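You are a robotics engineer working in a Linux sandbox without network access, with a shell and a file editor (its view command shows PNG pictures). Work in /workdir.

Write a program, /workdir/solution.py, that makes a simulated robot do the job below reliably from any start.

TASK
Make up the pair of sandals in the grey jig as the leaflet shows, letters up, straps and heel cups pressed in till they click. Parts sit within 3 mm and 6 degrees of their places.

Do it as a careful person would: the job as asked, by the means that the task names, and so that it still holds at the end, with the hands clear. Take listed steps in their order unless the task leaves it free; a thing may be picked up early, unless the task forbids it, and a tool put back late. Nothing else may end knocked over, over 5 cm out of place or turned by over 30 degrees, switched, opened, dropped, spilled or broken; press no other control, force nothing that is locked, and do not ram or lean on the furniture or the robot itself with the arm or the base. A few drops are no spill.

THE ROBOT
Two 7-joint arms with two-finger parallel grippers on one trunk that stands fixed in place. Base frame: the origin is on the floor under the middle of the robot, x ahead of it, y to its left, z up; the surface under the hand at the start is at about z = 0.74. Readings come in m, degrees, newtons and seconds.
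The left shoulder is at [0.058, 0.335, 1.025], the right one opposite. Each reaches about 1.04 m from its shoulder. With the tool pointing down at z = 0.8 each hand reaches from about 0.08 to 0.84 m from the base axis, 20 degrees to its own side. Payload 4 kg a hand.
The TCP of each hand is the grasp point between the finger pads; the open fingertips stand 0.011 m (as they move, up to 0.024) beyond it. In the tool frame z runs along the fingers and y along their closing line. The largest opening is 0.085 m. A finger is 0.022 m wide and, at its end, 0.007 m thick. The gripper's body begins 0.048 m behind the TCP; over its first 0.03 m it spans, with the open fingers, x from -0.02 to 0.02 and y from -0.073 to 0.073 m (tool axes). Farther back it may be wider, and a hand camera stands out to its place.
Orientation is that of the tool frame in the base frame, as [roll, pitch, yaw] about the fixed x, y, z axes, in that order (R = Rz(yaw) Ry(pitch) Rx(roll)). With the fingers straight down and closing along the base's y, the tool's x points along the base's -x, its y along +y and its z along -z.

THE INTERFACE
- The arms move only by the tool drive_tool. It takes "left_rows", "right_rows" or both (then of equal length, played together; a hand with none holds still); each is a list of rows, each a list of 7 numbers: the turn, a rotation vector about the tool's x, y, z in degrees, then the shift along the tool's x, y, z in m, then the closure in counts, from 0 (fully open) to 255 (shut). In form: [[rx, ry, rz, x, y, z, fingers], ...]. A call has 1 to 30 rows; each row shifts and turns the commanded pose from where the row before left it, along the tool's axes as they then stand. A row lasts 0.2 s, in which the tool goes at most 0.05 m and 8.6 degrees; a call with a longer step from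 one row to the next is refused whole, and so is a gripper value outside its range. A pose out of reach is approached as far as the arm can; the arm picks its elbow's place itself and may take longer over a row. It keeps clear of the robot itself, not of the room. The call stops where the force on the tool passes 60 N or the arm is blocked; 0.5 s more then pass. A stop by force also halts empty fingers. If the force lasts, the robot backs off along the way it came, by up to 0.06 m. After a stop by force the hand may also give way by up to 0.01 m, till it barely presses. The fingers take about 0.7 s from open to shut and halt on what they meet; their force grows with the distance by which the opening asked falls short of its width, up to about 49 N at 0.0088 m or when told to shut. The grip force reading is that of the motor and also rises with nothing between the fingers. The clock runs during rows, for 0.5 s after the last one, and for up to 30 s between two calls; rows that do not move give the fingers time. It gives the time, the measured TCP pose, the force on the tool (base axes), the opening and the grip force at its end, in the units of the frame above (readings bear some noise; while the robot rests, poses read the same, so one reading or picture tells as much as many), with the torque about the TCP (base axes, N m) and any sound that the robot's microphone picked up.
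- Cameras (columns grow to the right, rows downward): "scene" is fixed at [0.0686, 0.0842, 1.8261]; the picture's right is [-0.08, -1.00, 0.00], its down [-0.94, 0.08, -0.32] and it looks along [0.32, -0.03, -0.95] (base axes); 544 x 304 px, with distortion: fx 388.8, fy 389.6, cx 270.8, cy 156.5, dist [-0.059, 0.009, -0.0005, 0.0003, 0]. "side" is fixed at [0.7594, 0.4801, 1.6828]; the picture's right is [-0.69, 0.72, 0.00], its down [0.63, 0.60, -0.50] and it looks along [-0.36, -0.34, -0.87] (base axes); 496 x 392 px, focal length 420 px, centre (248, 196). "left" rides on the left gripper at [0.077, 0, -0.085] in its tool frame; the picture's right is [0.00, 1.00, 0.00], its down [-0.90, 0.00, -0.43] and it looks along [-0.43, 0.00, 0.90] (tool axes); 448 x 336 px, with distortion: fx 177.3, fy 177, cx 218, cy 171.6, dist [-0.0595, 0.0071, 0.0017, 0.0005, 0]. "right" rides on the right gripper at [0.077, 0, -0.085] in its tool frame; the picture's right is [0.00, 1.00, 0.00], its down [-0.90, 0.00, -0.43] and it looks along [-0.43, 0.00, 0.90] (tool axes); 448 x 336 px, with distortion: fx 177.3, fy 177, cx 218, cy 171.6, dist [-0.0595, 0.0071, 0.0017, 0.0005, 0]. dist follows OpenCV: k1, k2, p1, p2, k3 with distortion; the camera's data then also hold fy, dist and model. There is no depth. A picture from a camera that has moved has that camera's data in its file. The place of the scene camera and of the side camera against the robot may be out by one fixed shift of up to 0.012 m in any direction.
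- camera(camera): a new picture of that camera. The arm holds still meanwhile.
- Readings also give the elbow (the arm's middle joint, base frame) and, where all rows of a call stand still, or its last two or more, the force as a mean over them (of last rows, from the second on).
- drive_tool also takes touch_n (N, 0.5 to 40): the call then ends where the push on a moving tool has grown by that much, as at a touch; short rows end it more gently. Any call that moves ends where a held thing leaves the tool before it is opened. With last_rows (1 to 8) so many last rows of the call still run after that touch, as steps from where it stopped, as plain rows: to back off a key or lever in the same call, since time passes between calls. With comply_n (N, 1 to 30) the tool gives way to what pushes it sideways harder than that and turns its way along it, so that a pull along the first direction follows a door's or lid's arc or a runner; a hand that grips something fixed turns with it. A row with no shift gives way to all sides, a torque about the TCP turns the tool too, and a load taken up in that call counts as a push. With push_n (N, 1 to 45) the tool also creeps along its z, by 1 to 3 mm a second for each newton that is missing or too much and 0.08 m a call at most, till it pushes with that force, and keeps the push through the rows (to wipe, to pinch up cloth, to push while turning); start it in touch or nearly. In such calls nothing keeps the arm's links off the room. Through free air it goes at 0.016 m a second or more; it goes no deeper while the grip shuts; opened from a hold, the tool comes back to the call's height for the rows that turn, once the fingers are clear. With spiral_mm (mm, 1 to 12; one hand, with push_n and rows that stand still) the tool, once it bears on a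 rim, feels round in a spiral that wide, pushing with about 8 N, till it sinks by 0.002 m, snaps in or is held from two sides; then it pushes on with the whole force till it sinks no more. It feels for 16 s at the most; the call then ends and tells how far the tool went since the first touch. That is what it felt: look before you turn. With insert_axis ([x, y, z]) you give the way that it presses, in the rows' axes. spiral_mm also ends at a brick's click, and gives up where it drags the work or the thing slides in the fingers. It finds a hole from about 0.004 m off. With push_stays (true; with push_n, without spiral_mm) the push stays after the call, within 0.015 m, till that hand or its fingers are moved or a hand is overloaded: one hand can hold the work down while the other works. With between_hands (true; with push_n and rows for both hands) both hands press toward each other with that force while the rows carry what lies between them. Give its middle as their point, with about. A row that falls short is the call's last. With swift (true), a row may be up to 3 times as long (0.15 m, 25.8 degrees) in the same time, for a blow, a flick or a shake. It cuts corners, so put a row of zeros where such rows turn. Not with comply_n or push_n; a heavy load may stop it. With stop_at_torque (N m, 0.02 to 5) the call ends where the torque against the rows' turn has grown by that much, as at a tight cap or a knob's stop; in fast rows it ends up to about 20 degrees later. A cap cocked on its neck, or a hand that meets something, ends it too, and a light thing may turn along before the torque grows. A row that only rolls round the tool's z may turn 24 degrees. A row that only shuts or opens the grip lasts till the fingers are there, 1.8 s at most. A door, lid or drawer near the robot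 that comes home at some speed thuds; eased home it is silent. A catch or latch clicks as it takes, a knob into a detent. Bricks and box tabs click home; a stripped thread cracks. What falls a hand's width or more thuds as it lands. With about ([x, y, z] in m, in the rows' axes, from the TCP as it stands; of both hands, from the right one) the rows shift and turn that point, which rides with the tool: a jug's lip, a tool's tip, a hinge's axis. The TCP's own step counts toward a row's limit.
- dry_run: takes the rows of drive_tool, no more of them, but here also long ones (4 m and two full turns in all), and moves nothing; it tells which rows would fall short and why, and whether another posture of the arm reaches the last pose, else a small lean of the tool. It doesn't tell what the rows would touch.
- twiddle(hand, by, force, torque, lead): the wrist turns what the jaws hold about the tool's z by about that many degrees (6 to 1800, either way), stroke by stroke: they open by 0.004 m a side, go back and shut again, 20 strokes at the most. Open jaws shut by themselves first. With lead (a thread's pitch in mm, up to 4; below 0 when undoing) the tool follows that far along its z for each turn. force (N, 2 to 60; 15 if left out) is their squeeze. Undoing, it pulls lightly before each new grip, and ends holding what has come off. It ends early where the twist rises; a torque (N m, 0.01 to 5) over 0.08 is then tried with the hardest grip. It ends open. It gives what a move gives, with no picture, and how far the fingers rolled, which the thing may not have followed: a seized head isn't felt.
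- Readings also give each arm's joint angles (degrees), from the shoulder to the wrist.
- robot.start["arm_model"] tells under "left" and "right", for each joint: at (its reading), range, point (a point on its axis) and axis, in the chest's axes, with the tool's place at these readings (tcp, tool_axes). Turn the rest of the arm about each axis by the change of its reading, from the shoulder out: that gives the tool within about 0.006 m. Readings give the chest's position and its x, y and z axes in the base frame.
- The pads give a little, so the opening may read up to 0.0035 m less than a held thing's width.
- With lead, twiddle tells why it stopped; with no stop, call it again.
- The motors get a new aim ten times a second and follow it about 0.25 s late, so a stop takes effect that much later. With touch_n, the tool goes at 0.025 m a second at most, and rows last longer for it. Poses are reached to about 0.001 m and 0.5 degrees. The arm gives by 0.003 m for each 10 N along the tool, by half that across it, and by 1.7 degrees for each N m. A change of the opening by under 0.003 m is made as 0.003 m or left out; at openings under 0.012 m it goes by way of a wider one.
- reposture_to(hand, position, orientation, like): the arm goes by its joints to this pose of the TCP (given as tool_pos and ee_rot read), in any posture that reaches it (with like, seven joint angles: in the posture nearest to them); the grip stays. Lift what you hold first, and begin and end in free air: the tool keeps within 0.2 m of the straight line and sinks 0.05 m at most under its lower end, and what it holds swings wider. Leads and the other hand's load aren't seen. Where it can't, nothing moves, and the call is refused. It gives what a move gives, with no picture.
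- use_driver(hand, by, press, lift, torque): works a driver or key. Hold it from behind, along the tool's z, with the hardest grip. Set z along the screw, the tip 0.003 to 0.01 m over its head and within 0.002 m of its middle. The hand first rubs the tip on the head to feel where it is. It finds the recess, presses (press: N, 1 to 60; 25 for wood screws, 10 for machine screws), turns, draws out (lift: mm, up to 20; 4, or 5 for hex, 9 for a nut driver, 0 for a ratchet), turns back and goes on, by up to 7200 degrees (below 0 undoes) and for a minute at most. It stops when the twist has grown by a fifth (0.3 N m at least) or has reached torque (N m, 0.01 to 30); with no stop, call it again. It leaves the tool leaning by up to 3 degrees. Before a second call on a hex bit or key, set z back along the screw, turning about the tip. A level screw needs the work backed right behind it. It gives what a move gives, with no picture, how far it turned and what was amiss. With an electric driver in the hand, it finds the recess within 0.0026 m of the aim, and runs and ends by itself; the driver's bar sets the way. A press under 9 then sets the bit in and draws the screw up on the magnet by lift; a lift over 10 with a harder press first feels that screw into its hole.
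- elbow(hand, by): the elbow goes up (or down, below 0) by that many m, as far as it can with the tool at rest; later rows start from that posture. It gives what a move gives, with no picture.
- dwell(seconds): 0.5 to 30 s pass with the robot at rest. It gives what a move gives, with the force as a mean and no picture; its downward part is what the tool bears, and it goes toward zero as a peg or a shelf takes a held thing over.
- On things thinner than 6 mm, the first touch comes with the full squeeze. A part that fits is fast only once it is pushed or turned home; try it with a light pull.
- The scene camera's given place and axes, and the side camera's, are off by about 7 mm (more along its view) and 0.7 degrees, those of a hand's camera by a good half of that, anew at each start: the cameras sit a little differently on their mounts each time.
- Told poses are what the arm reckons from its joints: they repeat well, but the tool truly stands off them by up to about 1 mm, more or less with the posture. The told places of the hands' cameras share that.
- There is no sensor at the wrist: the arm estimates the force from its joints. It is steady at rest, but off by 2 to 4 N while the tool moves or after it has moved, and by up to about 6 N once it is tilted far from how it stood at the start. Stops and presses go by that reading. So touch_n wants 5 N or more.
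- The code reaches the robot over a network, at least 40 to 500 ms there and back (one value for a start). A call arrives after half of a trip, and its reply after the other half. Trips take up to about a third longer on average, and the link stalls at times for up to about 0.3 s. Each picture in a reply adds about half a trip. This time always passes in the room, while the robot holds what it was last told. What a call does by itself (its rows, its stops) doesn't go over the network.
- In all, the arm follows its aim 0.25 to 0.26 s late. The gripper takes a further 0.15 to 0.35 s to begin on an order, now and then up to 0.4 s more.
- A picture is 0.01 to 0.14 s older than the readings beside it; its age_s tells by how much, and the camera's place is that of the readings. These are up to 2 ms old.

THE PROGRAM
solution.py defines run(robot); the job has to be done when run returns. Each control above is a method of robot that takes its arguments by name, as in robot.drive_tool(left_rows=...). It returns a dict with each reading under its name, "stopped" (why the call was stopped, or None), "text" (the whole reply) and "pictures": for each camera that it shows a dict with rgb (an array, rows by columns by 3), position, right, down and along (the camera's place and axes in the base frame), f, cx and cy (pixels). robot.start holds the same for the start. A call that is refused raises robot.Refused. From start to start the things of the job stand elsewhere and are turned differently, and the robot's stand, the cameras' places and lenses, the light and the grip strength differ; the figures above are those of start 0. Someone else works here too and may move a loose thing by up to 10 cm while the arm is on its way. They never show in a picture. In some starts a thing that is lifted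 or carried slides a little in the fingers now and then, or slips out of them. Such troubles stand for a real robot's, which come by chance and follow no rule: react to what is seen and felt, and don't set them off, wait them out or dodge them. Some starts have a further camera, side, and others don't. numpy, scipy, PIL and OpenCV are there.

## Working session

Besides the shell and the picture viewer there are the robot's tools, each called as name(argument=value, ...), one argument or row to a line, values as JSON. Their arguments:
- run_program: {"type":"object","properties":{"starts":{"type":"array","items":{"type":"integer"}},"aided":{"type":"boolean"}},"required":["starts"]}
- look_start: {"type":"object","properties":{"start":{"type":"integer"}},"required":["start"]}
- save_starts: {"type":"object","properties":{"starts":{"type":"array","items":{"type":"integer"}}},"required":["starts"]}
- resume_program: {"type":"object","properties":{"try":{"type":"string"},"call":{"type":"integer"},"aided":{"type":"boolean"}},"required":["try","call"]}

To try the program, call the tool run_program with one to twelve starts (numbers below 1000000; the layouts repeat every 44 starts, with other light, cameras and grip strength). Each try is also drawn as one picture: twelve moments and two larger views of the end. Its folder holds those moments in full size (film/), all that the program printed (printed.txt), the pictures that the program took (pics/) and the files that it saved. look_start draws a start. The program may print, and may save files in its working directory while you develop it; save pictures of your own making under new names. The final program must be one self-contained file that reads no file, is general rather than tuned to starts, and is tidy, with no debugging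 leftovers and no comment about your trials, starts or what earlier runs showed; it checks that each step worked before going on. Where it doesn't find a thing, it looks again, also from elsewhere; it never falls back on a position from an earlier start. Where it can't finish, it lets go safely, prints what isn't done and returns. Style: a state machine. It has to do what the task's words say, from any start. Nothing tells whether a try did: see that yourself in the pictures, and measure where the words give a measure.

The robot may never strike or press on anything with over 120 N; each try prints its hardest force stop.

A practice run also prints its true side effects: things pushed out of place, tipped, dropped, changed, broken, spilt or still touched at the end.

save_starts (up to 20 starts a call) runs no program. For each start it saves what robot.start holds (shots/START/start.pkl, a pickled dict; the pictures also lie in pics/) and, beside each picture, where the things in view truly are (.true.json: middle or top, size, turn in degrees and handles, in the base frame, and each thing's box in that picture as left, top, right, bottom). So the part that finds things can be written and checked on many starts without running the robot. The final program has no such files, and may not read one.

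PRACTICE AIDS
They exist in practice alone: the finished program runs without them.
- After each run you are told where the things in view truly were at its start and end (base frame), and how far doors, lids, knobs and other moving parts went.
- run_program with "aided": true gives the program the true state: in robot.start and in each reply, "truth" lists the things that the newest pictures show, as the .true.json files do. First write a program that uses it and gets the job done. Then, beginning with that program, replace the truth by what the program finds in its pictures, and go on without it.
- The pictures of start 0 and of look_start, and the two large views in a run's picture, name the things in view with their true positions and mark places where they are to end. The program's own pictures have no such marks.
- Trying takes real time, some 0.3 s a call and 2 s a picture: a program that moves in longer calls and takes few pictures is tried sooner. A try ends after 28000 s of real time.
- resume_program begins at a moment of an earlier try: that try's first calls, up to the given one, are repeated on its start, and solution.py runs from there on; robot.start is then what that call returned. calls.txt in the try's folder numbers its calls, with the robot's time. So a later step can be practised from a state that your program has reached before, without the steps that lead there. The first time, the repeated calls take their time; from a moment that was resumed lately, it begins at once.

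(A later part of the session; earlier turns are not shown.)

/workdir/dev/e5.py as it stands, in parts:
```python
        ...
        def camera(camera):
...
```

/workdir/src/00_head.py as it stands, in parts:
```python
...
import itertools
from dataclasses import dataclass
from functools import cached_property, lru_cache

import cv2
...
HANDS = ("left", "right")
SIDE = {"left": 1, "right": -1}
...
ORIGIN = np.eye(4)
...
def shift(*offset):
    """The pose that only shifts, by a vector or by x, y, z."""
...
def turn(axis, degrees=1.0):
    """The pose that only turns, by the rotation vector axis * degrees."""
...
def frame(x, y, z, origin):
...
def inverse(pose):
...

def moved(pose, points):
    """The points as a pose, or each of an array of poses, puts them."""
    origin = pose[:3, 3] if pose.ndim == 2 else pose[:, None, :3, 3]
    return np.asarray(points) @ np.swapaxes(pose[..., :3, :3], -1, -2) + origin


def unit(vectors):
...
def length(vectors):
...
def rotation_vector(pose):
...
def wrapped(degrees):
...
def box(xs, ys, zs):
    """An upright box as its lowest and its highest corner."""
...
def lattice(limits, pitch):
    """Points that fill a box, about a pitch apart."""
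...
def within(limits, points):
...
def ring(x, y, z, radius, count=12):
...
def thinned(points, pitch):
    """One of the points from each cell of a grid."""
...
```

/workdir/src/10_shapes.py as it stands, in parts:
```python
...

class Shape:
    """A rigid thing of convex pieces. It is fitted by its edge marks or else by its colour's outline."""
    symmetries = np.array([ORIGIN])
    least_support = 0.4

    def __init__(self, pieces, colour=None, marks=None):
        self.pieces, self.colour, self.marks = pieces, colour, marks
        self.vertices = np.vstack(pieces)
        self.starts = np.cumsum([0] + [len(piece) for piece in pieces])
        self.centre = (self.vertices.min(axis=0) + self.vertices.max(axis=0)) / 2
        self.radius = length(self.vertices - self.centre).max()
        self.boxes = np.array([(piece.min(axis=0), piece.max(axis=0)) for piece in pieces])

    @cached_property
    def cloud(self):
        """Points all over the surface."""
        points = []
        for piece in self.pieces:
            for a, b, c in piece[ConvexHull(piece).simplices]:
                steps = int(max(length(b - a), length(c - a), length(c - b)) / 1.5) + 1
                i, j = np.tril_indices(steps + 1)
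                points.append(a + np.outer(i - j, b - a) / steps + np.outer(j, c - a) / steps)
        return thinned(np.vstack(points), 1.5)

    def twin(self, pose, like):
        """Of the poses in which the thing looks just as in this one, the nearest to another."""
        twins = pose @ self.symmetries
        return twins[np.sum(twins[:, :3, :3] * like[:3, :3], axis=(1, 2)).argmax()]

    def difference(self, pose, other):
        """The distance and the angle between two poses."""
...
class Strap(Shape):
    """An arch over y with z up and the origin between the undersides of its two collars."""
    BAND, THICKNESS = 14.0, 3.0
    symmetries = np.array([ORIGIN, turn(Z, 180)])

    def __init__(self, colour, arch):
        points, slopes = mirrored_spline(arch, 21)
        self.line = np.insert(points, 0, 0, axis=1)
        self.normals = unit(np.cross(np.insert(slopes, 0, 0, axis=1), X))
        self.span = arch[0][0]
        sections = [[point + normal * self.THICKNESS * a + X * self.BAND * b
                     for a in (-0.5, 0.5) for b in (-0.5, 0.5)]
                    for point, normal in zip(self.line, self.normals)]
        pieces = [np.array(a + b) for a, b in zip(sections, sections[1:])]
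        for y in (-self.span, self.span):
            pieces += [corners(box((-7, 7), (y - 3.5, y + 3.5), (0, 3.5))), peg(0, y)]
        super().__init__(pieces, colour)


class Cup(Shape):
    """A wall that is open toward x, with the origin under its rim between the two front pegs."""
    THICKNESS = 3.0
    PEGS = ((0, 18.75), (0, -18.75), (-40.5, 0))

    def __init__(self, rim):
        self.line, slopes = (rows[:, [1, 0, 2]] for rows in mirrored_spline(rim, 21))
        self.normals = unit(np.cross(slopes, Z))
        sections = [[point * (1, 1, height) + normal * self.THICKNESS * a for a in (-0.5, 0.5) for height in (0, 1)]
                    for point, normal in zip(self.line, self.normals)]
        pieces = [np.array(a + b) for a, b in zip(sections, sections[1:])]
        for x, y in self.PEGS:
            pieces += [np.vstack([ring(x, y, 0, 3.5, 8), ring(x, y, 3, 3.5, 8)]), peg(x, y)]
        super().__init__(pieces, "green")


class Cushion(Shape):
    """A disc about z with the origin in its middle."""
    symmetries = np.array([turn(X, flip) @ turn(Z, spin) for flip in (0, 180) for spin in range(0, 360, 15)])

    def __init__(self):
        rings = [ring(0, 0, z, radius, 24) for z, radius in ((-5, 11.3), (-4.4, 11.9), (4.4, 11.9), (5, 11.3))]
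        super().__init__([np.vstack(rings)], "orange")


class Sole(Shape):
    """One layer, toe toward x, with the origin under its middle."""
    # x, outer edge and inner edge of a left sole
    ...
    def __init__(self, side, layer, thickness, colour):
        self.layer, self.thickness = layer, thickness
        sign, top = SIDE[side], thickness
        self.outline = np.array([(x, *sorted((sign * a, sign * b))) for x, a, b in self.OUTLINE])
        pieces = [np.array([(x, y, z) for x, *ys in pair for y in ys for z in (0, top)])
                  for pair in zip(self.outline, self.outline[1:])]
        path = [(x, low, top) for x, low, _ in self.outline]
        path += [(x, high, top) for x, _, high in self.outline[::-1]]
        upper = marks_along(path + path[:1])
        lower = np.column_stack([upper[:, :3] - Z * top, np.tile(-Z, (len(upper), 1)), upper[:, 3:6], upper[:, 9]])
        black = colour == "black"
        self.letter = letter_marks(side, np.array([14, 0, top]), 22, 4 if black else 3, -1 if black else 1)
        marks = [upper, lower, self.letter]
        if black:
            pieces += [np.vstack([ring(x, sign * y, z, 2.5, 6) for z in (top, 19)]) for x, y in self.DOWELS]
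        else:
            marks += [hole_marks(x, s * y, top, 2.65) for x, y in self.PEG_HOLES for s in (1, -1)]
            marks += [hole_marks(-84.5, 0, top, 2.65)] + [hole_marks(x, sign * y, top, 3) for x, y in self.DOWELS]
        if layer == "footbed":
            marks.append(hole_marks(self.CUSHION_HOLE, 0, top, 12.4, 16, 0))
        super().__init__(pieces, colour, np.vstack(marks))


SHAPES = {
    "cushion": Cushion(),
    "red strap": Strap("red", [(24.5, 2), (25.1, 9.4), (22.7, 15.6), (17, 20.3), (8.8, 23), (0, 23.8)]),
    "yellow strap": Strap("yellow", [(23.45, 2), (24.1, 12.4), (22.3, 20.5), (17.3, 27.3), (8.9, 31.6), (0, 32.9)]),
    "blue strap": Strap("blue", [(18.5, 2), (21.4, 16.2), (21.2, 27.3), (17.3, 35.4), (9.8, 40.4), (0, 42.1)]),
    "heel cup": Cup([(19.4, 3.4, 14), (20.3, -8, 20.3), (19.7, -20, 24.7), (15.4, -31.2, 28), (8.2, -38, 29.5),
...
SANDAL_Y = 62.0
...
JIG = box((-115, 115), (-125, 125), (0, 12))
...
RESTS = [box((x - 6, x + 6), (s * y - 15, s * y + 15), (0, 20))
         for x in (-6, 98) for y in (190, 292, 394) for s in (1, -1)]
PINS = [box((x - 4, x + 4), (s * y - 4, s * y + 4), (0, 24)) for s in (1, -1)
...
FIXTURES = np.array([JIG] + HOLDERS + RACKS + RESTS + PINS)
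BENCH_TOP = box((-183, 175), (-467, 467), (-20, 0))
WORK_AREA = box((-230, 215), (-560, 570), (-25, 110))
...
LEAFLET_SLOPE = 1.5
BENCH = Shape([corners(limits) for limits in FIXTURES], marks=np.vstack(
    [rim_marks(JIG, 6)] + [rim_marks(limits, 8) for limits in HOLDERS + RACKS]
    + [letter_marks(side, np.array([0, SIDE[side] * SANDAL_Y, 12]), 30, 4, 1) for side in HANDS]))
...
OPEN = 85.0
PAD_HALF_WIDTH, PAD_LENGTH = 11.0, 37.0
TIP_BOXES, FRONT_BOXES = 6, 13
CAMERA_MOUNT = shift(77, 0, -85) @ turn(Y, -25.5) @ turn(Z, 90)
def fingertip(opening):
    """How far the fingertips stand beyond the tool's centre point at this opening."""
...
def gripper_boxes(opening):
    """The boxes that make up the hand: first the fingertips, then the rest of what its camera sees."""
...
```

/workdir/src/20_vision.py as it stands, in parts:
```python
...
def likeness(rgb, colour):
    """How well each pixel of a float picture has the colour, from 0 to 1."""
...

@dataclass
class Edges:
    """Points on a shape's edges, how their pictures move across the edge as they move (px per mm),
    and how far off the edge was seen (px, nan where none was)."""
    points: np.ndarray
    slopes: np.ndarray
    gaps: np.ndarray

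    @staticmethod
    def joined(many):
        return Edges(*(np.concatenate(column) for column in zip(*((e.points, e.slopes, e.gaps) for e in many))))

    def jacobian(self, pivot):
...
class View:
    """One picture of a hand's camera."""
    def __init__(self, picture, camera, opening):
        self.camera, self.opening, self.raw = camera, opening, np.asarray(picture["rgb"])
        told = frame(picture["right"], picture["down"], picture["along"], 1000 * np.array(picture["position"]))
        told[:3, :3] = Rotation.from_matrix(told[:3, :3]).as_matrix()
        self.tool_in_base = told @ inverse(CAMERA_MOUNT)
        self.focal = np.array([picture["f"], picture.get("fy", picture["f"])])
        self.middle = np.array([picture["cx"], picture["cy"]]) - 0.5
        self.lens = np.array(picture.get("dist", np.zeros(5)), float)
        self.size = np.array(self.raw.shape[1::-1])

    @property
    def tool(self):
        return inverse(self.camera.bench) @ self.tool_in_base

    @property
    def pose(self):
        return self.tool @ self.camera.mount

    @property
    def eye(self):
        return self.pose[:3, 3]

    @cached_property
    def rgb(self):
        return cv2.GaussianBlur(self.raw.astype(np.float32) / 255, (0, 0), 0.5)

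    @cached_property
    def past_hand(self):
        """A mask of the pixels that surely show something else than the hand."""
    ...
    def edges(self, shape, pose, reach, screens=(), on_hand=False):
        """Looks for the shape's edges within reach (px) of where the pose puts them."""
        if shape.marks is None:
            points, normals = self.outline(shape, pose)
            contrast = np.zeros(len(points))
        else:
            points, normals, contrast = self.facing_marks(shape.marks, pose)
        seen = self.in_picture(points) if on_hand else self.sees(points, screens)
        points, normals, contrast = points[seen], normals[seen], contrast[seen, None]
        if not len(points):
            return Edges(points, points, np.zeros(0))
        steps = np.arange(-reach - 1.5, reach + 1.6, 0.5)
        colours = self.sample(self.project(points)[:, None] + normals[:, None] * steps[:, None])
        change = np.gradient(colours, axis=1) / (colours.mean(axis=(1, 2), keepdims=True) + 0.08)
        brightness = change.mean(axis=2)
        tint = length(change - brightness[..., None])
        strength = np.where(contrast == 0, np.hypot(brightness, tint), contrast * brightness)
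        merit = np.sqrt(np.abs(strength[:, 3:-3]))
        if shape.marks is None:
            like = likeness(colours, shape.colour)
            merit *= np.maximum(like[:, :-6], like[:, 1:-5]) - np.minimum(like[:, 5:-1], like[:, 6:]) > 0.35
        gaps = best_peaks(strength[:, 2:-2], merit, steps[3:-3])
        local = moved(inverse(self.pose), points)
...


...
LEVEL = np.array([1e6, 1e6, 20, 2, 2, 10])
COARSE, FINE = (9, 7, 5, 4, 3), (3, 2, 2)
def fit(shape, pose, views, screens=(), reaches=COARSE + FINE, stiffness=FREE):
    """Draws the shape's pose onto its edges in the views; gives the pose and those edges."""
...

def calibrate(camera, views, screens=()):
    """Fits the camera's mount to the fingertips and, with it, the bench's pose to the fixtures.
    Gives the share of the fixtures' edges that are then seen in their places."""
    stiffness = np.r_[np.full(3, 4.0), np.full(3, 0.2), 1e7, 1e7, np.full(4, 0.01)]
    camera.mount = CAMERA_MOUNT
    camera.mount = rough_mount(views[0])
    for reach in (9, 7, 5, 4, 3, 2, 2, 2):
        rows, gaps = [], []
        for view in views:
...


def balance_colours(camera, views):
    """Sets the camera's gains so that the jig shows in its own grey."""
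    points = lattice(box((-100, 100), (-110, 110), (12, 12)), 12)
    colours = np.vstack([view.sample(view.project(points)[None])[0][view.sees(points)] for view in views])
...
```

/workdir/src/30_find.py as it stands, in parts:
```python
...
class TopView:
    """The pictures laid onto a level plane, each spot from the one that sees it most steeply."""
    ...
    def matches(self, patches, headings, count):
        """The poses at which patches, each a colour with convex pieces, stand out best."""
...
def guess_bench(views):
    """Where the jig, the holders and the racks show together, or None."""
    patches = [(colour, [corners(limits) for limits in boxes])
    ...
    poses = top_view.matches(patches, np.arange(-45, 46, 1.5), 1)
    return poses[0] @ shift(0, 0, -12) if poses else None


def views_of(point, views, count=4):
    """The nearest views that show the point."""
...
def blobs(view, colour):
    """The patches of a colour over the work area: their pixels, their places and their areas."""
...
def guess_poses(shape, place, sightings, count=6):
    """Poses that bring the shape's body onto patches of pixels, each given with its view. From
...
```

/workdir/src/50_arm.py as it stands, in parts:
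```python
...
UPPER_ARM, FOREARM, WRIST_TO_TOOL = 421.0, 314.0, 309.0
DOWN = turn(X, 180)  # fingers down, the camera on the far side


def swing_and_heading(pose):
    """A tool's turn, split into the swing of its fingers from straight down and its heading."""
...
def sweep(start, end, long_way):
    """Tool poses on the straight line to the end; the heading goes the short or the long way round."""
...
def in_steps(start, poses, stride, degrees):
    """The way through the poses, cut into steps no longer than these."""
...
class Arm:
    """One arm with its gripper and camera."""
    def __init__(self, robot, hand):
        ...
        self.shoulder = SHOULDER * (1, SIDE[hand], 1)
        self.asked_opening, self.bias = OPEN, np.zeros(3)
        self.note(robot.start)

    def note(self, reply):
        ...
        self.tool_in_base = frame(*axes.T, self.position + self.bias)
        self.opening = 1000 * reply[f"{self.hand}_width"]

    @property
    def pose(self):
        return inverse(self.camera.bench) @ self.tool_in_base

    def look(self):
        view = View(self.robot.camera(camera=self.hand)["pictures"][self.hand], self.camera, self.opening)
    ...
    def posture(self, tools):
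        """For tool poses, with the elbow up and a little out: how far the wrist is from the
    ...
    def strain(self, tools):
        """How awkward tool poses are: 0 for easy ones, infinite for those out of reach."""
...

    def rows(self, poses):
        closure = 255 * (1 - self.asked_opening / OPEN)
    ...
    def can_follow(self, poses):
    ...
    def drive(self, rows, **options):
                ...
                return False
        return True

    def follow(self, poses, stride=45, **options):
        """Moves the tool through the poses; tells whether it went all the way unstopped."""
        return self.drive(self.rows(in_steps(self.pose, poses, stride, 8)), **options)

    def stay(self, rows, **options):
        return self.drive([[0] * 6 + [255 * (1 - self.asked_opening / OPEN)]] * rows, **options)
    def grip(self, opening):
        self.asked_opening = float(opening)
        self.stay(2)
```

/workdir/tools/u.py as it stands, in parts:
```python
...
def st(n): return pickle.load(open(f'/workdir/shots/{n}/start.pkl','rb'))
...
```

View /workdir/v/b.png

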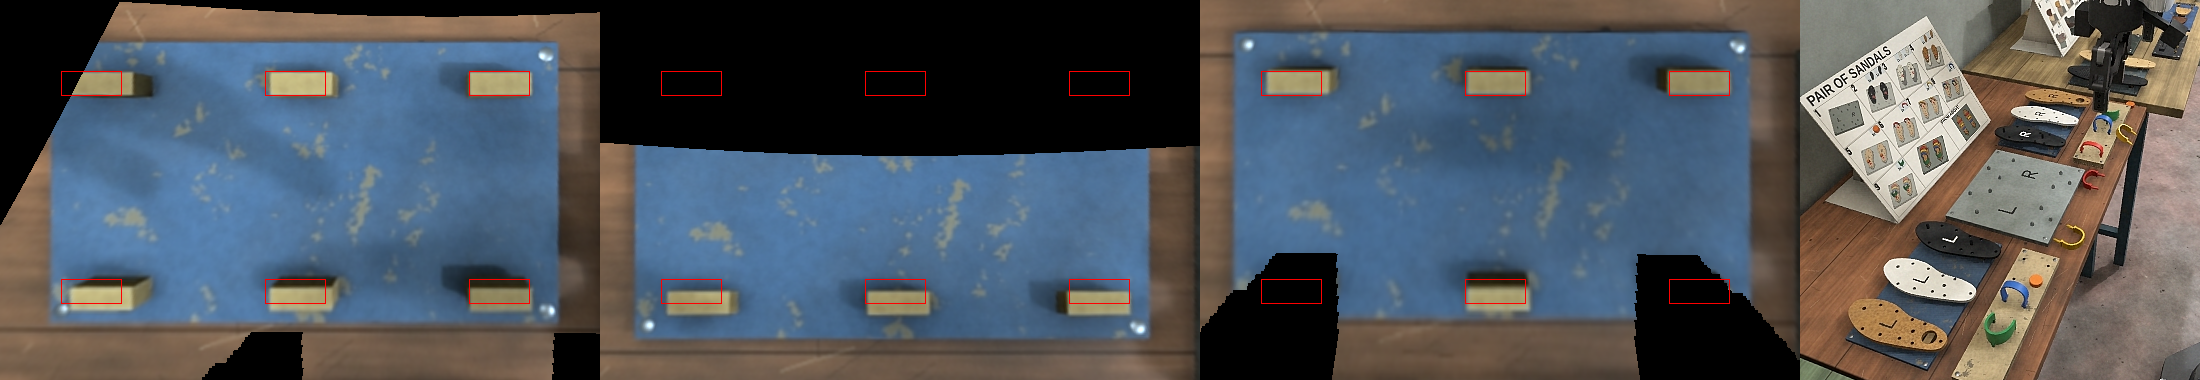

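```bash
cd /workdir; python3 - <<'EOF'
s=open('src/00_head.py').read()
s=s.replace("from dataclasses import dataclass\n","from dataclasses import dataclass\nfrom enum import Enum, auto\n")
open('src/00_head.py','w').write(s)

s=open('src/10_shapes.py').read()
s=s.replace('''class Shape:
''','''@dataclass
class Pinch:
    """A place where the jaws can close on a part."""
    patch: list  # points midway between the jaws, which the pads should cover
    axis: np.ndarray  # the closing line
    reach: float  # how far to either side the part belongs between the jaws
    cost: float = 0.0
    pitches: range = range(-180, 180, 5)  # turns of the tool about the closing line


class Shape:
''')
s=s.replace('''    least_support = 0.4
''','''    least_support = 0.45  # the share of its edges that has to show for the thing to count as seen
    lying = ORIGIN  # how it is turned when laid down
''')
s=s.replace('''    symmetries = np.array([ORIGIN, turn(Z, 180)])
''','''    symmetries = np.array([ORIGIN, turn(Z, 180)])
    lying = turn(Y, 90)
''')
s=s.replace('''        super().__init__(pieces, colour)
''','''        super().__init__(pieces, colour)
        bulge = self.line[self.line[:, 1].argmax(), 2]
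        self.pinches = [Pinch([(x, 0, bulge + z) for x in (-5, 0, 5) for z in (-6, -2, 2)], Y, 40)]
        self.pinches += [Pinch([self.line[i] + X * x for x in (-4, 0, 4)], self.normals[i], 6.5, 0.9)
                         for i in range(2, 19, 2)]
        self.top = self.line[10] + Z * self.THICKNESS / 2
''')
s=s.replace('''        super().__init__(pieces, "green")
''','''        super().__init__(pieces, "green")
        self.pinches = [Pinch([(x, 0, z) for x in (-18, -12, -6) for z in (6, 12, 18)], Y, 40)]
        self.pinches += [Pinch([self.line[i] - Z * z for z in (3, 8, 13)], self.normals[i], 6.5, 0.9)
                         for i in range(2, 19, 4)]
        self.top = self.line[10]
''')
s=s.replace('''        super().__init__([np.vstack(rings)], "orange")
''','''        super().__init__([np.vstack(rings)], "orange")
        self.pinches = [Pinch([Z * z for z in (-1.5, 0, 1.5)], axis, 20, pitches=range(-180, 180, 10))
                        for axis in ring(0, 0, 0, 1, 24)[:12]]
        self.top = 5 * Z
''')
s=s.replace('''        super().__init__(pieces, colour, np.vstack(marks))
''','''        super().__init__(pieces, colour, np.vstack(marks))
        self.pinches = [Pinch([(x + along, 0, z) for along in (-7, 0, 7) for z in (1, 3, 5)],
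                              turn(Z, sign * skew)[:3, 1], 50, cost, range(-20, 21, 5))
                        for x, skew, cost in ((28, -5, 0), (-25, 3, 0.8))]
        self.top = np.array([14, 0, top])
''')
s=s.replace("for x in (-6, 98) for y in (190, 292, 394)","for x in (-10, 98) for y in (190, 291.5, 393)")
a=s.index('BENCH_TOP = '); b=s.index('BENCH = Shape')
s=s[:a]+'''BENCH_TOP = box((-183, 200), (-467, 467), (-20, 0))
WORK_AREA = box((-230, 260), (-600, 600), (-25, 110))
NEIGHBOURS = [box((-180, 400), (600, 790), (0, 150)), box((-180, 85), (-790, -508), (0, 40)),
              box((110, 400), (-790, -640), (0, 260))]  # other people's things, to be kept clear of
LEAFLET_SLOPE, LEAFLET_HEIGHT = 1.9, 280.0
'''+s[b:]
s=s.replace("PAD_HALF_WIDTH, PAD_LENGTH = 11.0, 37.0\n","PAD_HALF_WIDTH, FINGER_THICKNESS = 11.0, 13.0\n")
open('src/10_shapes.py','w').write(s)

s=open('src/30_find.py').read()
s=s.replace('''def views_of(''','''def find_leaflet(views):
    """The box in which the leaflet stands; where its foot doesn't show, all that is behind the jig."""
    top_view = TopView(views, box((130, 240), (-440, 440), (0, 0)), 0, 2)
    paper = (likeness(top_view.rgb, "grey") + likeness(top_view.rgb, "white") > 0.5) & top_view.seen
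    cells = np.argwhere(cv2.morphologyEx(paper.astype(np.uint8), cv2.MORPH_OPEN, np.ones((2, 40), np.uint8)))
    if not len(cells) or np.ptp(cells[:, 1]) < 150:
        return box((150, 450), (-400, 400), (0, LEAFLET_HEIGHT))
    low, high = top_view.corner[:2] + top_view.pitch * np.array([cells.min(axis=0), cells.max(axis=0)])
    return box((low[0] - 4, 450), (low[1] - 40, high[1] + 40), (0, LEAFLET_HEIGHT))


def views_of(''')
open('src/30_find.py','w').write(s)
EOF
cat > src/35_scene.py <<'EOF'
# ---------------------------------------------------------------- what is where

@dataclass(eq=False)
class Part:
    name: str
    pose: np.ndarray
    fitted: bool = False

    @property
    def shape(self):
        return SHAPES[self.name]

    @property
    def centre(self):
        return moved(self.pose, self.shape.centre)

    @property
    def cloud(self):
        return moved(self.pose, self.shape.cloud)


class Relief:
    """Heights over the bench, in cells of 1 mm."""
    CORNER, SIZE = np.array([-300, -800]), np.array([760, 1600])

    def __init__(self, parts=(), boxes=(), leaflet=None, floor=0.0):
        self.heights = np.full(self.SIZE, floor, np.float32)
        for limits in boxes:
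            self.raise_to(limits, limits[1, 2])
        if leaflet is not None:
            slope = LEAFLET_SLOPE * (np.arange(self.SIZE[0]) + self.CORNER[0] - leaflet[0, 0])
            self.raise_to(leaflet, np.minimum(slope, LEAFLET_HEIGHT)[:, None])
        for part in parts:
            np.maximum.at(self.heights, self.cells(part.cloud), part.cloud[:, 2])
        self.spread = {}

    def cells(self, points):
        return tuple(np.clip(points[..., i] + (0.5 - self.CORNER[i]), 0, self.SIZE[i] - 1).astype(int) for i in (0, 1))

    def raise_to(self, limits, heights):
        area = tuple(slice(low, high + 1) for low, high in self.cells(limits))
        self.heights[area] = np.maximum(self.heights[area], np.broadcast_to(heights, self.SIZE)[area])

    def under(self, points, radius=1):
        """The greatest height within the radius of each point."""
        if radius not in self.spread:
            kernel = length(np.indices((2 * radius + 1,) * 2).T - radius) < radius + 0.5
            self.spread[radius] = cv2.dilate(self.heights, kernel.astype(np.uint8))
        return self.spread[radius][self.cells(points)]

    def room(self, poses, points, radius):
        """For each pose, how far the points stay above everything within the radius."""
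        placed = moved(poses.astype(np.float32), points.astype(np.float32))
        return (placed[..., 2] - self.under(placed, radius)).min(axis=-1)


class Scene:
    """The parts whose places are known, and the leaflet."""

    def __init__(self):
        self.parts, self.leaflet = [], find_leaflet([])

    def named(self, name):
        return [part for part in self.parts if part.name == name]

    def loose(self, but=None):
        return [part for part in self.parts if not part.fitted and part is not but]

    def missing(self, name):
        return (1 if isinstance(SHAPES[name], Sole) else 2) - len(self.named(name))

    def relief(self, but=None):
        return Relief([part for part in self.parts if part is not but], [*FIXTURES, *NEIGHBOURS], self.leaflet)

    def screens(self, point, but=None):
        """What may hide something at the point."""
        near = [(part.pose, part.shape.boxes) for part in self.parts
                if part is not but and length(part.centre - point) < part.shape.radius + 70]
        return [(pose, boxes + [[0.7], [-0.7]]) for pose, boxes in [(ORIGIN, FIXTURES), *near]]

    def best_fit(self, shape, guesses, views, but=None):
        """The best pose that the guesses lead to, and the share of its edges that is seen, less a
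        penalty where it would stick in the fixtures."""
        best, fixtures = (None, 0), Relief(boxes=FIXTURES)
        for guess in guesses:
            place = moved(guess, shape.centre)
            showing = views_of(place, views)
            if showing:
                pose, edges = fit(shape, guess, showing, self.screens(place, but))
                sunk = -fixtures.room(pose, shape.body, 0)
                best = max(best, (pose, edges.support() - np.interp(sunk, (2.5, 6), (0, 0.1))), key=lambda b: b[1])
        return best

    def refit(self, part, views):
        """Follows a part that has stayed about where it was; tells whether it has."""
        guesses = [part.pose]
        if isinstance(part.shape, Cushion):
            guesses += [shift(part.centre) @ turn(axis, 55) for axis in (Z, *ring(0, 0, 0, 1, 5))]
        pose, support = self.best_fit(part.shape, guesses, views, part)
        if support > part.shape.least_support:
            part.pose = pose
        return support > part.shape.least_support

    def coloured_things(self, shape, views):
        """Yields the best fit of the shape to each patch of its colour that no known part explains."""
        patches = [(view, *blob) for view in views for blob in blobs(view, shape.colour)
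                   if not within(self.leaflet, blob[1])]
        tried = [part.centre for part in self.parts if part.shape is shape]
        for view, _, place, area in sorted(patches, key=lambda patch: length(patch[0].eye - patch[2])):
            if 100 < area < 3.5 * shape.radius ** 2 and all(length(place - other) > shape.radius for other in tried):
                tried.append(place)
                sightings = []
                for other in views_of(place, views):
                    near = [pixels for seer, pixels, spot, _ in patches
                            if seer is other and length(spot - place) < shape.radius + 10]
                    sightings += [(other, np.vstack(near))] if near else []
                if len(sightings) > 1:
                    yield self.best_fit(shape, guess_poses(shape, place, sightings), views)

    def soles(self, shape, views):
        """Yields the best fit of a sole to each of the places that look most like it."""
        top_view = TopView(views, WORK_AREA, 24, 3)
        for guess in top_view.matches([(shape.colour, shape.pieces)], np.arange(0, 360, 6), 4):
            yield self.best_fit(shape, [guess @ shift(0, 0, -4) @ turn(X, roll) for roll in (0, 20, -20)], views)

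    def search(self, name, views):
        """Adds the parts of that name which show in the views, as far as any are missing."""
        shape = SHAPES[name]
        if self.missing(name):
            fits = (self.soles if isinstance(shape, Sole) else self.coloured_things)(shape, views)
            for pose, support in sorted(fits, key=lambda result: -result[1]):
                if support > shape.least_support and self.missing(name):
                    found = Part(name, pose)
                    if all(length(found.centre - part.centre) > shape.radius * 0.8 for part in self.named(name)):
                        self.parts.append(found)

    def update(self, parts, views):
        """Finds these parts afresh in the views, and any others that are missing."""
        for part in parts:
            if not self.refit(part, views):
                self.parts.remove(part)
        for name in reversed(SHAPES):
            self.search(name, views)


EOF
python3 - <<'EOF'
s=open('/workdir/src/10_shapes.py').read()
s=s.replace('''    def twin(self''','''    @cached_property
    def body(self):
        """The points that stay out in the open when the thing's pegs are in their holes."""
        return self.cloud[self.cloud[:, 2] > -5.1]

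    def twin(self''')
open('/workdir/src/10_shapes.py','w').write(s)
EOF
cat > src/60_plan.py <<'EOF'
# ---------------------------------------------------------------- planning

STANDOFF = 30.0
STEEPEST_TILT = 62.0
TIP_ROOM, BODY_ROOM = 0.7, 3.0


@lru_cache(maxsize=None)
def hand_points(opening):
    """Points on the fingertips, and sparser ones on the rest of the hand."""
    def skin(limits, pitch):
        points = lattice(limits, pitch)
        return points[~within(limits, points)]
    boxes = gripper_boxes(opening)
    tips = np.vstack([skin(limits, 4.4) for limits in boxes[:TIP_BOXES]])
    tips = tips[(tips[:, 2] > fingertip(opening) - 9) | (np.abs(tips[:, 0]) > 7)]
    return tips, np.vstack([skin(limits, 16 if limits[0, 2] > -200 else 40) for limits in boxes[TIP_BOXES:]])


def hand_room(relief, tools, openings, margin=1, body=True):
    """For each tool pose, how far the hand could sink before it comes too close to anything."""
    openings = np.broadcast_to(np.round(np.minimum(openings, OPEN)), len(tools))
    room = np.zeros(len(tools))
    for opening in np.unique(openings):
        some, (tips, rest) = openings == opening, hand_points(opening)
        room[some] = relief.room(tools[some], tips, margin) - TIP_ROOM
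        if body:
            room[some] = np.minimum(room[some], relief.room(tools[some], rest, 8) - BODY_ROOM)
    return room


@lru_cache(maxsize=None)
def grasps_of(shape):
    """All the ways to hold a shape: tool poses in its frame, widths between the pads and costs."""
    grasps = []
    for pinch in shape.pinches:
        sideways = unit(np.cross(Z, pinch.axis)) if abs(pinch.axis[2]) < 0.999 else X
        base = frame(sideways, pinch.axis, np.cross(sideways, pinch.axis), np.mean(pinch.patch, axis=0))
        for pitch in pinch.pitches:
            pose = base @ turn(Y, pitch)
            patch, cloud = moved(inverse(pose), pinch.patch), moved(inverse(pose), shape.cloud)
            for aside in (-7, -3.5, 0, 3.5, 7):
                lane = cloud[np.abs(cloud[:, 0] - aside) < PAD_HALF_WIDTH + 0.5]
                for depth in (-0.5, 0.7, 1.7, 2.7, 3.7, 5, 6.5, 9):
                    inset = np.minimum(PAD_HALF_WIDTH - np.abs(patch[:, 0] - aside), depth - patch[:, 2])
                    cover = np.clip(inset / 2 + 0.25, 0, 1).mean()
                    ys = lane[lane[:, 2] < depth + 0.5, 1]
                    held, others = ys[np.abs(ys) < pinch.reach], ys[np.abs(ys) >= pinch.reach]
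                    if cover > 0.35 and len(held) and np.all(np.abs(others) > pinch.reach + 4 + FINGER_THICKNESS):
                        width = np.ptp(held)
                        tool = pose @ shift(aside, held.min() + width / 2, depth - fingertip(width))
                        cost = pinch.cost + 1.6 * (1 - cover) + 0.03 * abs(aside)
                        grasps += [(tool, width, cost), (tool @ turn(Z, 180), width, cost)]
    return tuple(np.array(column) for column in zip(*grasps))


def tilt_cost(fingers_up):
    """What it costs to tilt the tool so that its fingers have this upward part."""
    tilt = np.degrees(np.arccos(np.clip(-fingers_up, -1, 1)))
    return np.where(tilt < STEEPEST_TILT, 0.003 * tilt + 0.5 * (tilt / 60) ** 2, np.inf)


@dataclass
class Plan:
    """How a part is to be taken to a goal."""
    arm: Arm
    goal: np.ndarray  # the part's pose there
    grasp: np.ndarray  # the tool's pose in the part's frame
    width: float
    opening: float
    drop: float  # how far above the goal the part is let go
    cost: float

    @property
    def release(self):
        return shift(Z * self.drop) @ self.goal @ self.grasp


class Planner:
    """Plans the moving of one part among all the others."""

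    def __init__(self, scene, part, arms, failures):
        self.part, self.shape, self.arms, self.failures = part, part.shape, arms, failures
        self.relief = scene.relief(but=part)

    def effort(self, arm, tools):
        """What tool poses cost the arm, the more the nearer they are to ones that have failed."""
        effort = arm.strain(tools) + 0.003 * np.maximum(0, -SIDE[arm.hand] * tools[:, 1, 3])
        for failed in (pose for culprit, pose in self.failures if culprit is arm):
            alike = np.sum(tools[:, :3, :3] * failed[:3, :3], axis=(1, 2)) > 1 + 2 * np.cos(np.radians(20))
            effort += 1.0 * (alike & (length(tools[:, :3, 3] - failed[:3, 3]) < 30))
        return effort

    def pickups(self, pose, goals, like):
        """The best grasps that are free where the part lies: poses, widths, openings and costs."""
        grasps, widths, costs = grasps_of(self.shape)
        ups = np.unique(np.round(goals[:, 2, :3], 2), axis=0)
        costs = costs + tilt_cost(grasps[:, :3, 2] @ pose[2, :3]) + tilt_cost(grasps[:, :3, 2] @ ups.T).min(axis=1)
        if like is not None:
            costs = costs + np.interp(length(rotation_vector(inverse(like) @ pose @ grasps)), (8, 180), (0, 6))
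        index = np.flatnonzero(np.isfinite(costs))
        index = index[hand_room(self.relief, pose @ grasps[index], widths[index], body=False) > 0]
        gaps = np.repeat((12.0, 6.0), len(index))
        index = np.tile(index, 2)
        tools, openings = pose @ grasps[index], np.minimum(widths[index] + gaps, OPEN)
        costs = costs[index] + 0.4 * (gaps < 10)
        for margin, penalty in ((1, np.inf), (2, 0.5), (4, 0.3)):
            costs[hand_room(self.relief, tools, openings, margin, body=False) < 0] += penalty
        best = np.argsort(costs)[:min(1200, np.isfinite(costs).sum())]
        for back in (0, STANDOFF):
            best = best[hand_room(self.relief, tools[best] @ shift(0, 0, -back), openings[best]) > 0]
        best = best[:400]
        return grasps[index[best]], widths[index[best]], openings[best], costs[best]

    def deliver(self, pickups, pose, goals, most_drop):
        """The best plan that takes the part from the pose to one of the goals by one of the pickups."""
        grasps, widths, openings, costs = pickups
        plans = []
        for arm in self.arms if len(grasps) else ():
            which, where = np.indices((len(grasps), len(goals))).reshape(2, -1)
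            starts, ends = pose @ grasps, goals[where] @ grasps[which]
            totals = ((costs + self.effort(arm, starts))[which] + self.effort(arm, ends)
                      + np.where(np.isfinite(tilt_cost(ends[:, 2, 2])), 0, np.inf)
                      + np.abs(arm.posture(starts)[2][which] - arm.posture(ends)[2]) / 700)
            best = np.argsort(totals)[:min(800, np.isfinite(totals).sum())]
            which, where, ends, totals = which[best], where[best], ends[best], totals[best]
            drops = -np.minimum.reduce([hand_room(self.relief, ends, openings[which], 2), np.zeros(len(best)),
                                        hand_room(self.relief, ends, widths[which], 2, body=False)])
            totals += np.where(drops < most_drop, 0.6 * drops / most_drop, np.inf)
            if np.isfinite(totals).any():
                i = totals.argmin()
                plans.append(Plan(arm, goals[where[i]], grasps[which[i]], widths[which[i]], openings[which[i]],
                                  drops[i], totals[i]))
        return min(plans, key=lambda plan: plan.cost, default=None)

    def plan(self, pose, goal, most_drop, like=None, pickups=None):
        """The best plan from the pose to the goal, or None; like is a tool pose to keep close to."""
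        goals = goal @ self.shape.symmetries
        return self.deliver(pickups or self.pickups(pose, goals, like), pose, goals, most_drop)

    def free_spots(self):
        """Poses in which the part would lie flat on a free spot off the jig, each with a cost."""
        heights = self.relief.heights
        even = (cv2.morphologyEx(heights, cv2.MORPH_GRADIENT, np.ones((3, 3), np.uint8)) == 0).astype(np.uint8)
        allowed = Relief(boxes=[BENCH_TOP, JIG], floor=-1).heights == 0
        freedom = cv2.distanceTransform(even * allowed, cv2.DIST_L2, 5)
        spots = lattice(BENCH_TOP * (1, 1, 0), 5)
        spots = spots[freedom[self.relief.cells(spots)] > 14]
        spots[:, 2] = self.relief.under(spots)
        found = []
        for heading in range(0, 1 if isinstance(self.shape, Cushion) else 360, 30):
            lying = turn(Z, heading) @ self.shape.lying @ shift(-self.shape.centre)
            outline = moved(lying, thinned(self.shape.vertices, 4))
            margins = freedom[self.relief.cells(spots[:, None] + outline)].min(axis=1)
            costs = np.where(margins > 4, 0.04 * np.maximum(0, 20 - margins), np.inf)
            costs += length(spots - self.part.centre) / 900 + length(spots) / 1500
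            for _ in range(5):
                if np.isfinite(costs).any():
                    spot = spots[costs.argmin()]
                    found.append((costs.min(), shift(spot - Z * outline[:, 2].min()) @ lying))
                    costs[length(spots - spot) < 60] = np.inf
        return sorted(found, key=lambda pair: pair[0])

    def parking(self, step=None, pickups=None):
        """The best plan that lays the part down elsewhere, if possible so that the step can go on
        from there. Its cost includes that of the step."""
        spots = self.free_spots()
        if not spots:
            return None
        pickups = pickups or self.pickups(self.part.pose, spots[0][1] @ self.shape.symmetries, None)
        for i, (cost, spot) in enumerate(spots):
            onward = step and i < 36 and self.plan(spot, step.goal, step.most_drop)
            spots[i] = cost + (onward.cost if onward else 6), spot
        plans = []
        for cost, spot in sorted(spots, key=lambda pair: pair[0]):
            plan = len(plans) < 6 and self.plan(self.part.pose, spot, PARKING_DROP, pickups=pickups)
            if plan:
                plan.cost += cost
                plans.append(plan)
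        return min(plans, key=lambda plan: plan.cost, default=None)


def routes(arm, start, end, relief, load=None):
    """The two ways, by the sense in which the hand turns, from one tool pose up, over everything
    and down to another; the likelier one first. The load is points in the tool's frame."""
    twist = arm.twist if start is None else arm.posture(start)[2]
    start = arm.pose if start is None else start
    change = wrapped(swing_and_heading(end)[1] - swing_and_heading(start)[1])
    likely = abs(arm.posture(end)[2] - twist - change) > 180
    for long_way in (likely, not likely):
        poses = [start, *sweep(start, end, long_way)]
        samples = np.array(in_steps(start, poses, 10, 4))
        room = hand_room(relief, samples, arm.opening, 8)
        if load is not None:
            room = np.minimum(room, relief.room(samples, load, 8))
        cruise = np.max(samples[:, 2, 3] + 12 - room, where=room < 12, initial=-np.inf)
        yield [shift(Z * max(0, cruise - pose[2, 3])) @ pose for pose in poses] + [end]


EOF
sed -i 's/^STANDOFF = 30.0/STANDOFF = 30.0\nPARKING_DROP = 4.0/' src/60_plan.py
cat > src/70_job.py <<'EOF'
# ---------------------------------------------------------------- the job

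@dataclass(eq=False)
class Step:
    """One part's place on one sandal."""
    side: str
    name: str
    goal: np.ndarray
    depth: float  # how far the part sinks from where its guides begin
    most_drop: float  # how much of that may be left when it is let go
    clicks: bool
    part: Part = None
    tries: int = 0

    def __str__(self):
        return f"{self.name.removeprefix(self.side + ' ')} of the {self.side} sandal"

    def has_begun(self, part):
        """Whether the part sits in its guides, so that it only needs pressing."""
        offset = inverse(self.goal) @ part.shape.twin(part.pose, self.goal)
        lead = moved(offset, (0, 0, part.shape.vertices[:, 2].min() / 2))
        return (length(lead[:2]) < 3.5 and offset[2, 3] < self.depth - 2.5
                and length(rotation_vector(offset)) < 500 / part.shape.radius)


def leaflet_steps():
    """The steps in the leaflet's order: name, x and z of the place, depth, most drop, click."""
    table = [("{} outsole", 0, 12, 12, 3.5, False), ("{} midsole", 0, 18, 13, 3.5, False),
             ("{} footbed", 0, 24, 7, 3, False), ("cushion", Sole.CUSHION_HOLE, 29, 8, 7, False),
             ("red strap", 46, 32, 18, 10, True), ("yellow strap", 13, 32, 18, 10, True),
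             ("blue strap", -20, 32, 18, 10, True), ("heel cup", -44, 32, 18, 10, True)]
    return [Step(side, name.format(side), shift(x, SIDE[side] * SANDAL_Y, z), *rest)
            for name, x, z, *rest in table for side in HANDS]


class State(Enum):
    FIND_BENCH = auto()
    SURVEY = auto()
    CHOOSE = auto()
    APPROACH = auto()
    PICK = auto()
    CARRY = auto()
    ALIGN = auto()
    LOWER = auto()
    LAY_ASIDE = auto()
    RELEASE = auto()
    INSPECT = auto()
    PRESS = auto()
    FINISH = auto()
    END = auto()


class Job:
    """The state machine. Each state has a method of its name, which gives the next state."""
    MOST_TRIES = 14
    SQUEEZE = 12.0
    TOUCH = 10.0

    def __init__(self, robot):
        self.robot = robot
        self.arms = [Arm(robot, hand) for hand in HANDS]
        self.scene, self.steps = Scene(), leaflet_steps()
        self.surveys = 0
        self.failures = []  # arms with the tool poses at which they failed in this step
        self.arm = None  # the arm that is out over the bench
        self.part = self.plan = None  # what is being moved, and how
        self.fitting = False  # whether it goes onto the sandal rather than to a free spot
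        self.hold = None  # its pose in the tool's frame while it is held
        self.snags = 0  # how often it has failed to go in since it was picked

    @property
    def step(self):
        return next((step for step in self.steps if step.part is None), None)

    def run(self):
        state = State.FIND_BENCH
        while state is not State.END:
            try:
                state = getattr(self, state.name.lower())()
            except self.robot.Refused as refusal:
                print("The robot refused a call:", refusal)
                state = State.END if state is State.FINISH else State.FINISH
        for step in self.steps:
            if step.part is None:
                print("Not done:", step)

    # ---- helpers

    def use(self, arm):
        """Makes this arm the one at work, and sends the other to its rest."""
        if self.arm not in (None, arm):
            self.travel(self.arm.resting_pose)
            self.arm.rest()
        self.arm = arm

    def load(self, hold):
        return None if hold is None else moved(hold, thinned(self.part.shape.cloud, 6))

    def travel(self, end, then=()):
        """Takes the tool over everything to a pose from which it can go on to further ones."""
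        relief = self.scene.relief(but=None if self.hold is None else self.part)
        for route in routes(self.arm, None, end, relief, self.load(self.hold)):
            if self.arm.can_follow([*route, *then]):
                return self.arm.follow(route) and length((self.arm.pose - end)[:3, 3]) < 8
        return False

    def look_from(self, poses):
        """Pictures from those of the tool poses that can be reached, raised clear of everything."""
        views = []
        rooms = hand_room(self.scene.relief(), np.array(poses), OPEN, 8)
        for pose, room in zip(poses, rooms):
            if self.travel(self.arm.within_reach(shift(Z * max(0, 13 - room)) @ pose)):
                self.arm.grip(OPEN)
                views.append(self.arm.look())
        return views

    def tour(self, arm):
        """Pictures of the arm's half of the bench; each survey takes them from other places."""
        self.use(arm)
        side, variant = SIDE[arm.hand], self.surveys % 3
        heading, sideways, height = ((0, 0, 235), (-40, 40, 215), (40, -35, 260))[variant]
        stations = [(-60, y, 0) for y in (450, 260, 70)] + [(80, y, 15) for y in (70, 260, 450)]
        return self.look_from([shift(x, side * (y + sideways), height) @ turn(Y, -tilt) @ turn(Z, side * heading)
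                               @ DOWN @ shift(-CAMERA_MOUNT[:3, 3]) for x, y, tilt in stations])

    def look_around(self, poses, place):
        """Finds the loose parts about a place afresh."""
        views = self.look_from(poses)
        near = [part for part in self.scene.loose() if length(part.centre - place) < 60 + part.shape.radius]
        self.scene.update([part for part in near if part is self.part or len(views_of(part.centre, views)) > 1], views)
        return views

    def check_hold(self):
        """Measures how the part sits in the fingers; gives the picture, or None if it isn't there."""
        view, shape = self.arm.look(), self.part.shape
        squash = np.diag([1, min(1, self.arm.opening / self.plan.width) if shape.colour == "black" else 1, 1, 1])
        expected = view.tool @ squash @ self.hold
        pose, edges = fit(shape, expected, [view])
        if edges.support() < shape.least_support + 0.15:
            slides = [shift(x, 0, z) @ turn(Y, pitch) for x in (-7, 7) for z in (-5, 5) for pitch in (-15, 15)]
            fits = [fit(shape, view.tool @ slide @ squash @ self.hold, [view]) for slide in slides]
            pose, edges = max([(pose, edges), *fits], key=lambda result: result[1].support())
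        if edges.support() < shape.least_support - 0.1 or shape.difference(pose, expected)[0] > 20:
            return None
        self.hold = rigid(inverse(view.tool @ squash) @ pose)
        self.part.pose = view.tool @ self.hold
        return view

    def place_of(self, step, view):
        """The step's goal as this very picture shows it, going by what the part is to rest on."""
        layers = [done for done in self.steps if done.side == step.side and done.part and isinstance(done.part.shape, Sole)]
        shape, nominal, base = (layers[-1].part.shape, layers[-1].goal, layers[-1].part) if layers else (BENCH, ORIGIN, None)
        pose, edges = fit(shape, nominal, [view], self.scene.screens(step.goal[:3, 3], base), (5, 4) + FINE, LEVEL)
        goal = pose @ inverse(nominal) @ step.goal
        return goal if edges.support() > 0.5 and length((goal - step.goal)[:3, 3]) < 5 else step.goal

    def in_the_way(self, part, goal):
        """The loose parts that lie on the part or about its goal."""
        itself, there = (Relief([Part(part.name, pose)], floor=-99) for pose in (part.pose, goal))
        return [other for other in self.scene.loose(but=part)
                if np.sum((other.cloud[:, 2] > itself.under(other.cloud) + 3) & (itself.under(other.cloud) > 0)) > 15
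                or np.any(there.under(other.cloud, 16) > 0)]

    def failed_at(self, tool):
        self.failures.append((self.arm, tool))

    # ---- states

    def find_bench(self):
        views = [View(self.robot.start["pictures"][arm.hand], arm.camera, arm.opening) for arm in self.arms]
        for arm in self.arms:
            arm.rest()
            views.append(arm.look())
        while self.surveys < 3:
            guess, views = guess_bench(views), []
            for arm in self.arms:
                arm.camera.bench = arm.camera.bench @ guess
            tours = [self.tour(arm) for arm in self.arms]
            self.surveys += 1
            views = sum(tours, [])
            if all(tour and calibrate(arm.camera, tour) for arm, tour in zip(self.arms, tours)):
                self.scene.leaflet = find_leaflet(views)
                self.scene.update([], views)
                return State.CHOOSE
        print("The jig was not found.")
        return State.FINISH

    def survey(self):
        views = sum((self.tour(arm) for arm in sorted(self.arms, key=lambda arm: arm is not self.arm)), [])
        self.surveys += 1
        self.scene.update(self.scene.loose(), views)
        return State.CHOOSE

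    def choose(self):
        step = self.step
        if step is None or step.tries >= self.MOST_TRIES:
            return State.FINISH
        step.tries += 1
        parts = [part for part in self.scene.named(step.name) if not part.fitted]
        for self.part in parts:
            if step.has_begun(self.part):
                return State.PRESS
        if not parts:
            return State.SURVEY
        part = max(parts, key=lambda part: SIDE[step.side] * part.centre[1] + 999 * within(JIG * (1, 1, 9), part.centre))
        obstacles = self.in_the_way(part, step.goal)
        if not obstacles:
            planner = Planner(self.scene, part, self.arms, self.failures)
            direct = planner.plan(part.pose, step.goal, step.most_drop)
            parking = None if direct and direct.cost < 3 else planner.parking(step)
            self.fitting = bool(direct) and not (parking and parking.cost - 0.5 < direct.cost)
            self.part, self.plan = part, direct if self.fitting else parking
            if self.plan:
                return State.APPROACH
            obstacles = sorted(self.scene.loose(but=part), key=lambda other: min(
                length(other.centre - part.centre), length(other.centre - step.goal[:3, 3])))[:2]
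        for self.part in obstacles:
            later = next(later for later in self.steps if later.name == self.part.name and later.part is None)
            self.fitting, self.plan = False, Planner(self.scene, self.part, self.arms, self.failures).parking(later)
            if self.plan:
                return State.APPROACH
        return State.SURVEY

    def approach(self):
        """Goes to the part, looks at it closely and settles the plan."""
        part, plan, before = self.part, self.plan, self.part.pose
        self.use(plan.arm)
        tool = before @ plan.grasp
        offsets = (-50, 45, -45), (-50, -45, -45), (0, 0, -STANDOFF)
        views = self.look_around([tool @ shift(offset) for offset in offsets], part.centre)
        if part not in self.scene.parts:
            return State.SURVEY if self.scene.missing(part.name) else State.CHOOSE
        distance, angle = part.shape.difference(part.pose, before)
        if distance > 8 or angle > 25:
            return State.CHOOSE
        planner = Planner(self.scene, part, [self.arm], self.failures)
        self.plan = planner.plan(part.pose, plan.goal, self.step.most_drop if self.fitting else PARKING_DROP, tool)
        if not self.plan or len(views) < 2 or not self.travel(part.pose @ self.plan.grasp @ shift(0, 0, -STANDOFF)):
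            self.failed_at(tool)
            return State.CHOOSE
        tool = part.pose @ self.plan.grasp
        ways = routes(self.arm, tool, self.plan.release, planner.relief, self.load(inverse(self.plan.grasp)))
        if not any(self.arm.can_follow([tool, *way]) for way in ways):
            self.failed_at(self.plan.release if self.arm.can_follow([tool]) else tool)
            return State.CHOOSE
        return State.PICK

    def pick(self):
        arm, tool = self.arm, self.part.pose @ self.plan.grasp
        arm.grip(self.plan.opening)
        arm.follow([tool @ shift(0, 0, -STANDOFF + 4)])
        if arm.feel([tool @ shift(0, 0, -12), tool], self.TOUCH) < 2.5:
            arm.grip(max(0, self.plan.width - self.SQUEEZE))
            if abs(arm.opening - self.plan.width + 4) < 7.5:
                self.hold, self.snags = inverse(arm.pose) @ self.part.pose, 0
                lifted = arm.follow([shift(Z * 25) @ arm.pose], stride=8)
                if lifted and self.check_hold():
                    return State.CARRY
                arm.feel([shift(Z * 3) @ tool], self.TOUCH) if arm.opening > arm.asked_opening + 1 else None
        self.failed_at(tool)
        return State.RELEASE

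    def carry(self):
        lift = self.step.depth + 6 if self.fitting else 18
        if self.travel(shift(Z * lift) @ self.plan.goal @ inverse(self.hold)):
            return State.ALIGN
        self.failed_at(self.plan.release)
        return State.LAY_ASIDE if self.check_hold() else State.RELEASE

    def align(self):
        """Brings the held part right over its goal, as one picture shows them both."""
        plan, relief = self.plan, self.scene.relief(but=self.part)
        for _ in range(4):
            view = self.check_hold()
            if view is None:
                return State.RELEASE
            if self.fitting:
                plan.goal = self.part.shape.twin(self.place_of(self.step, view), self.part.pose)
            plan.grasp = inverse(self.hold)
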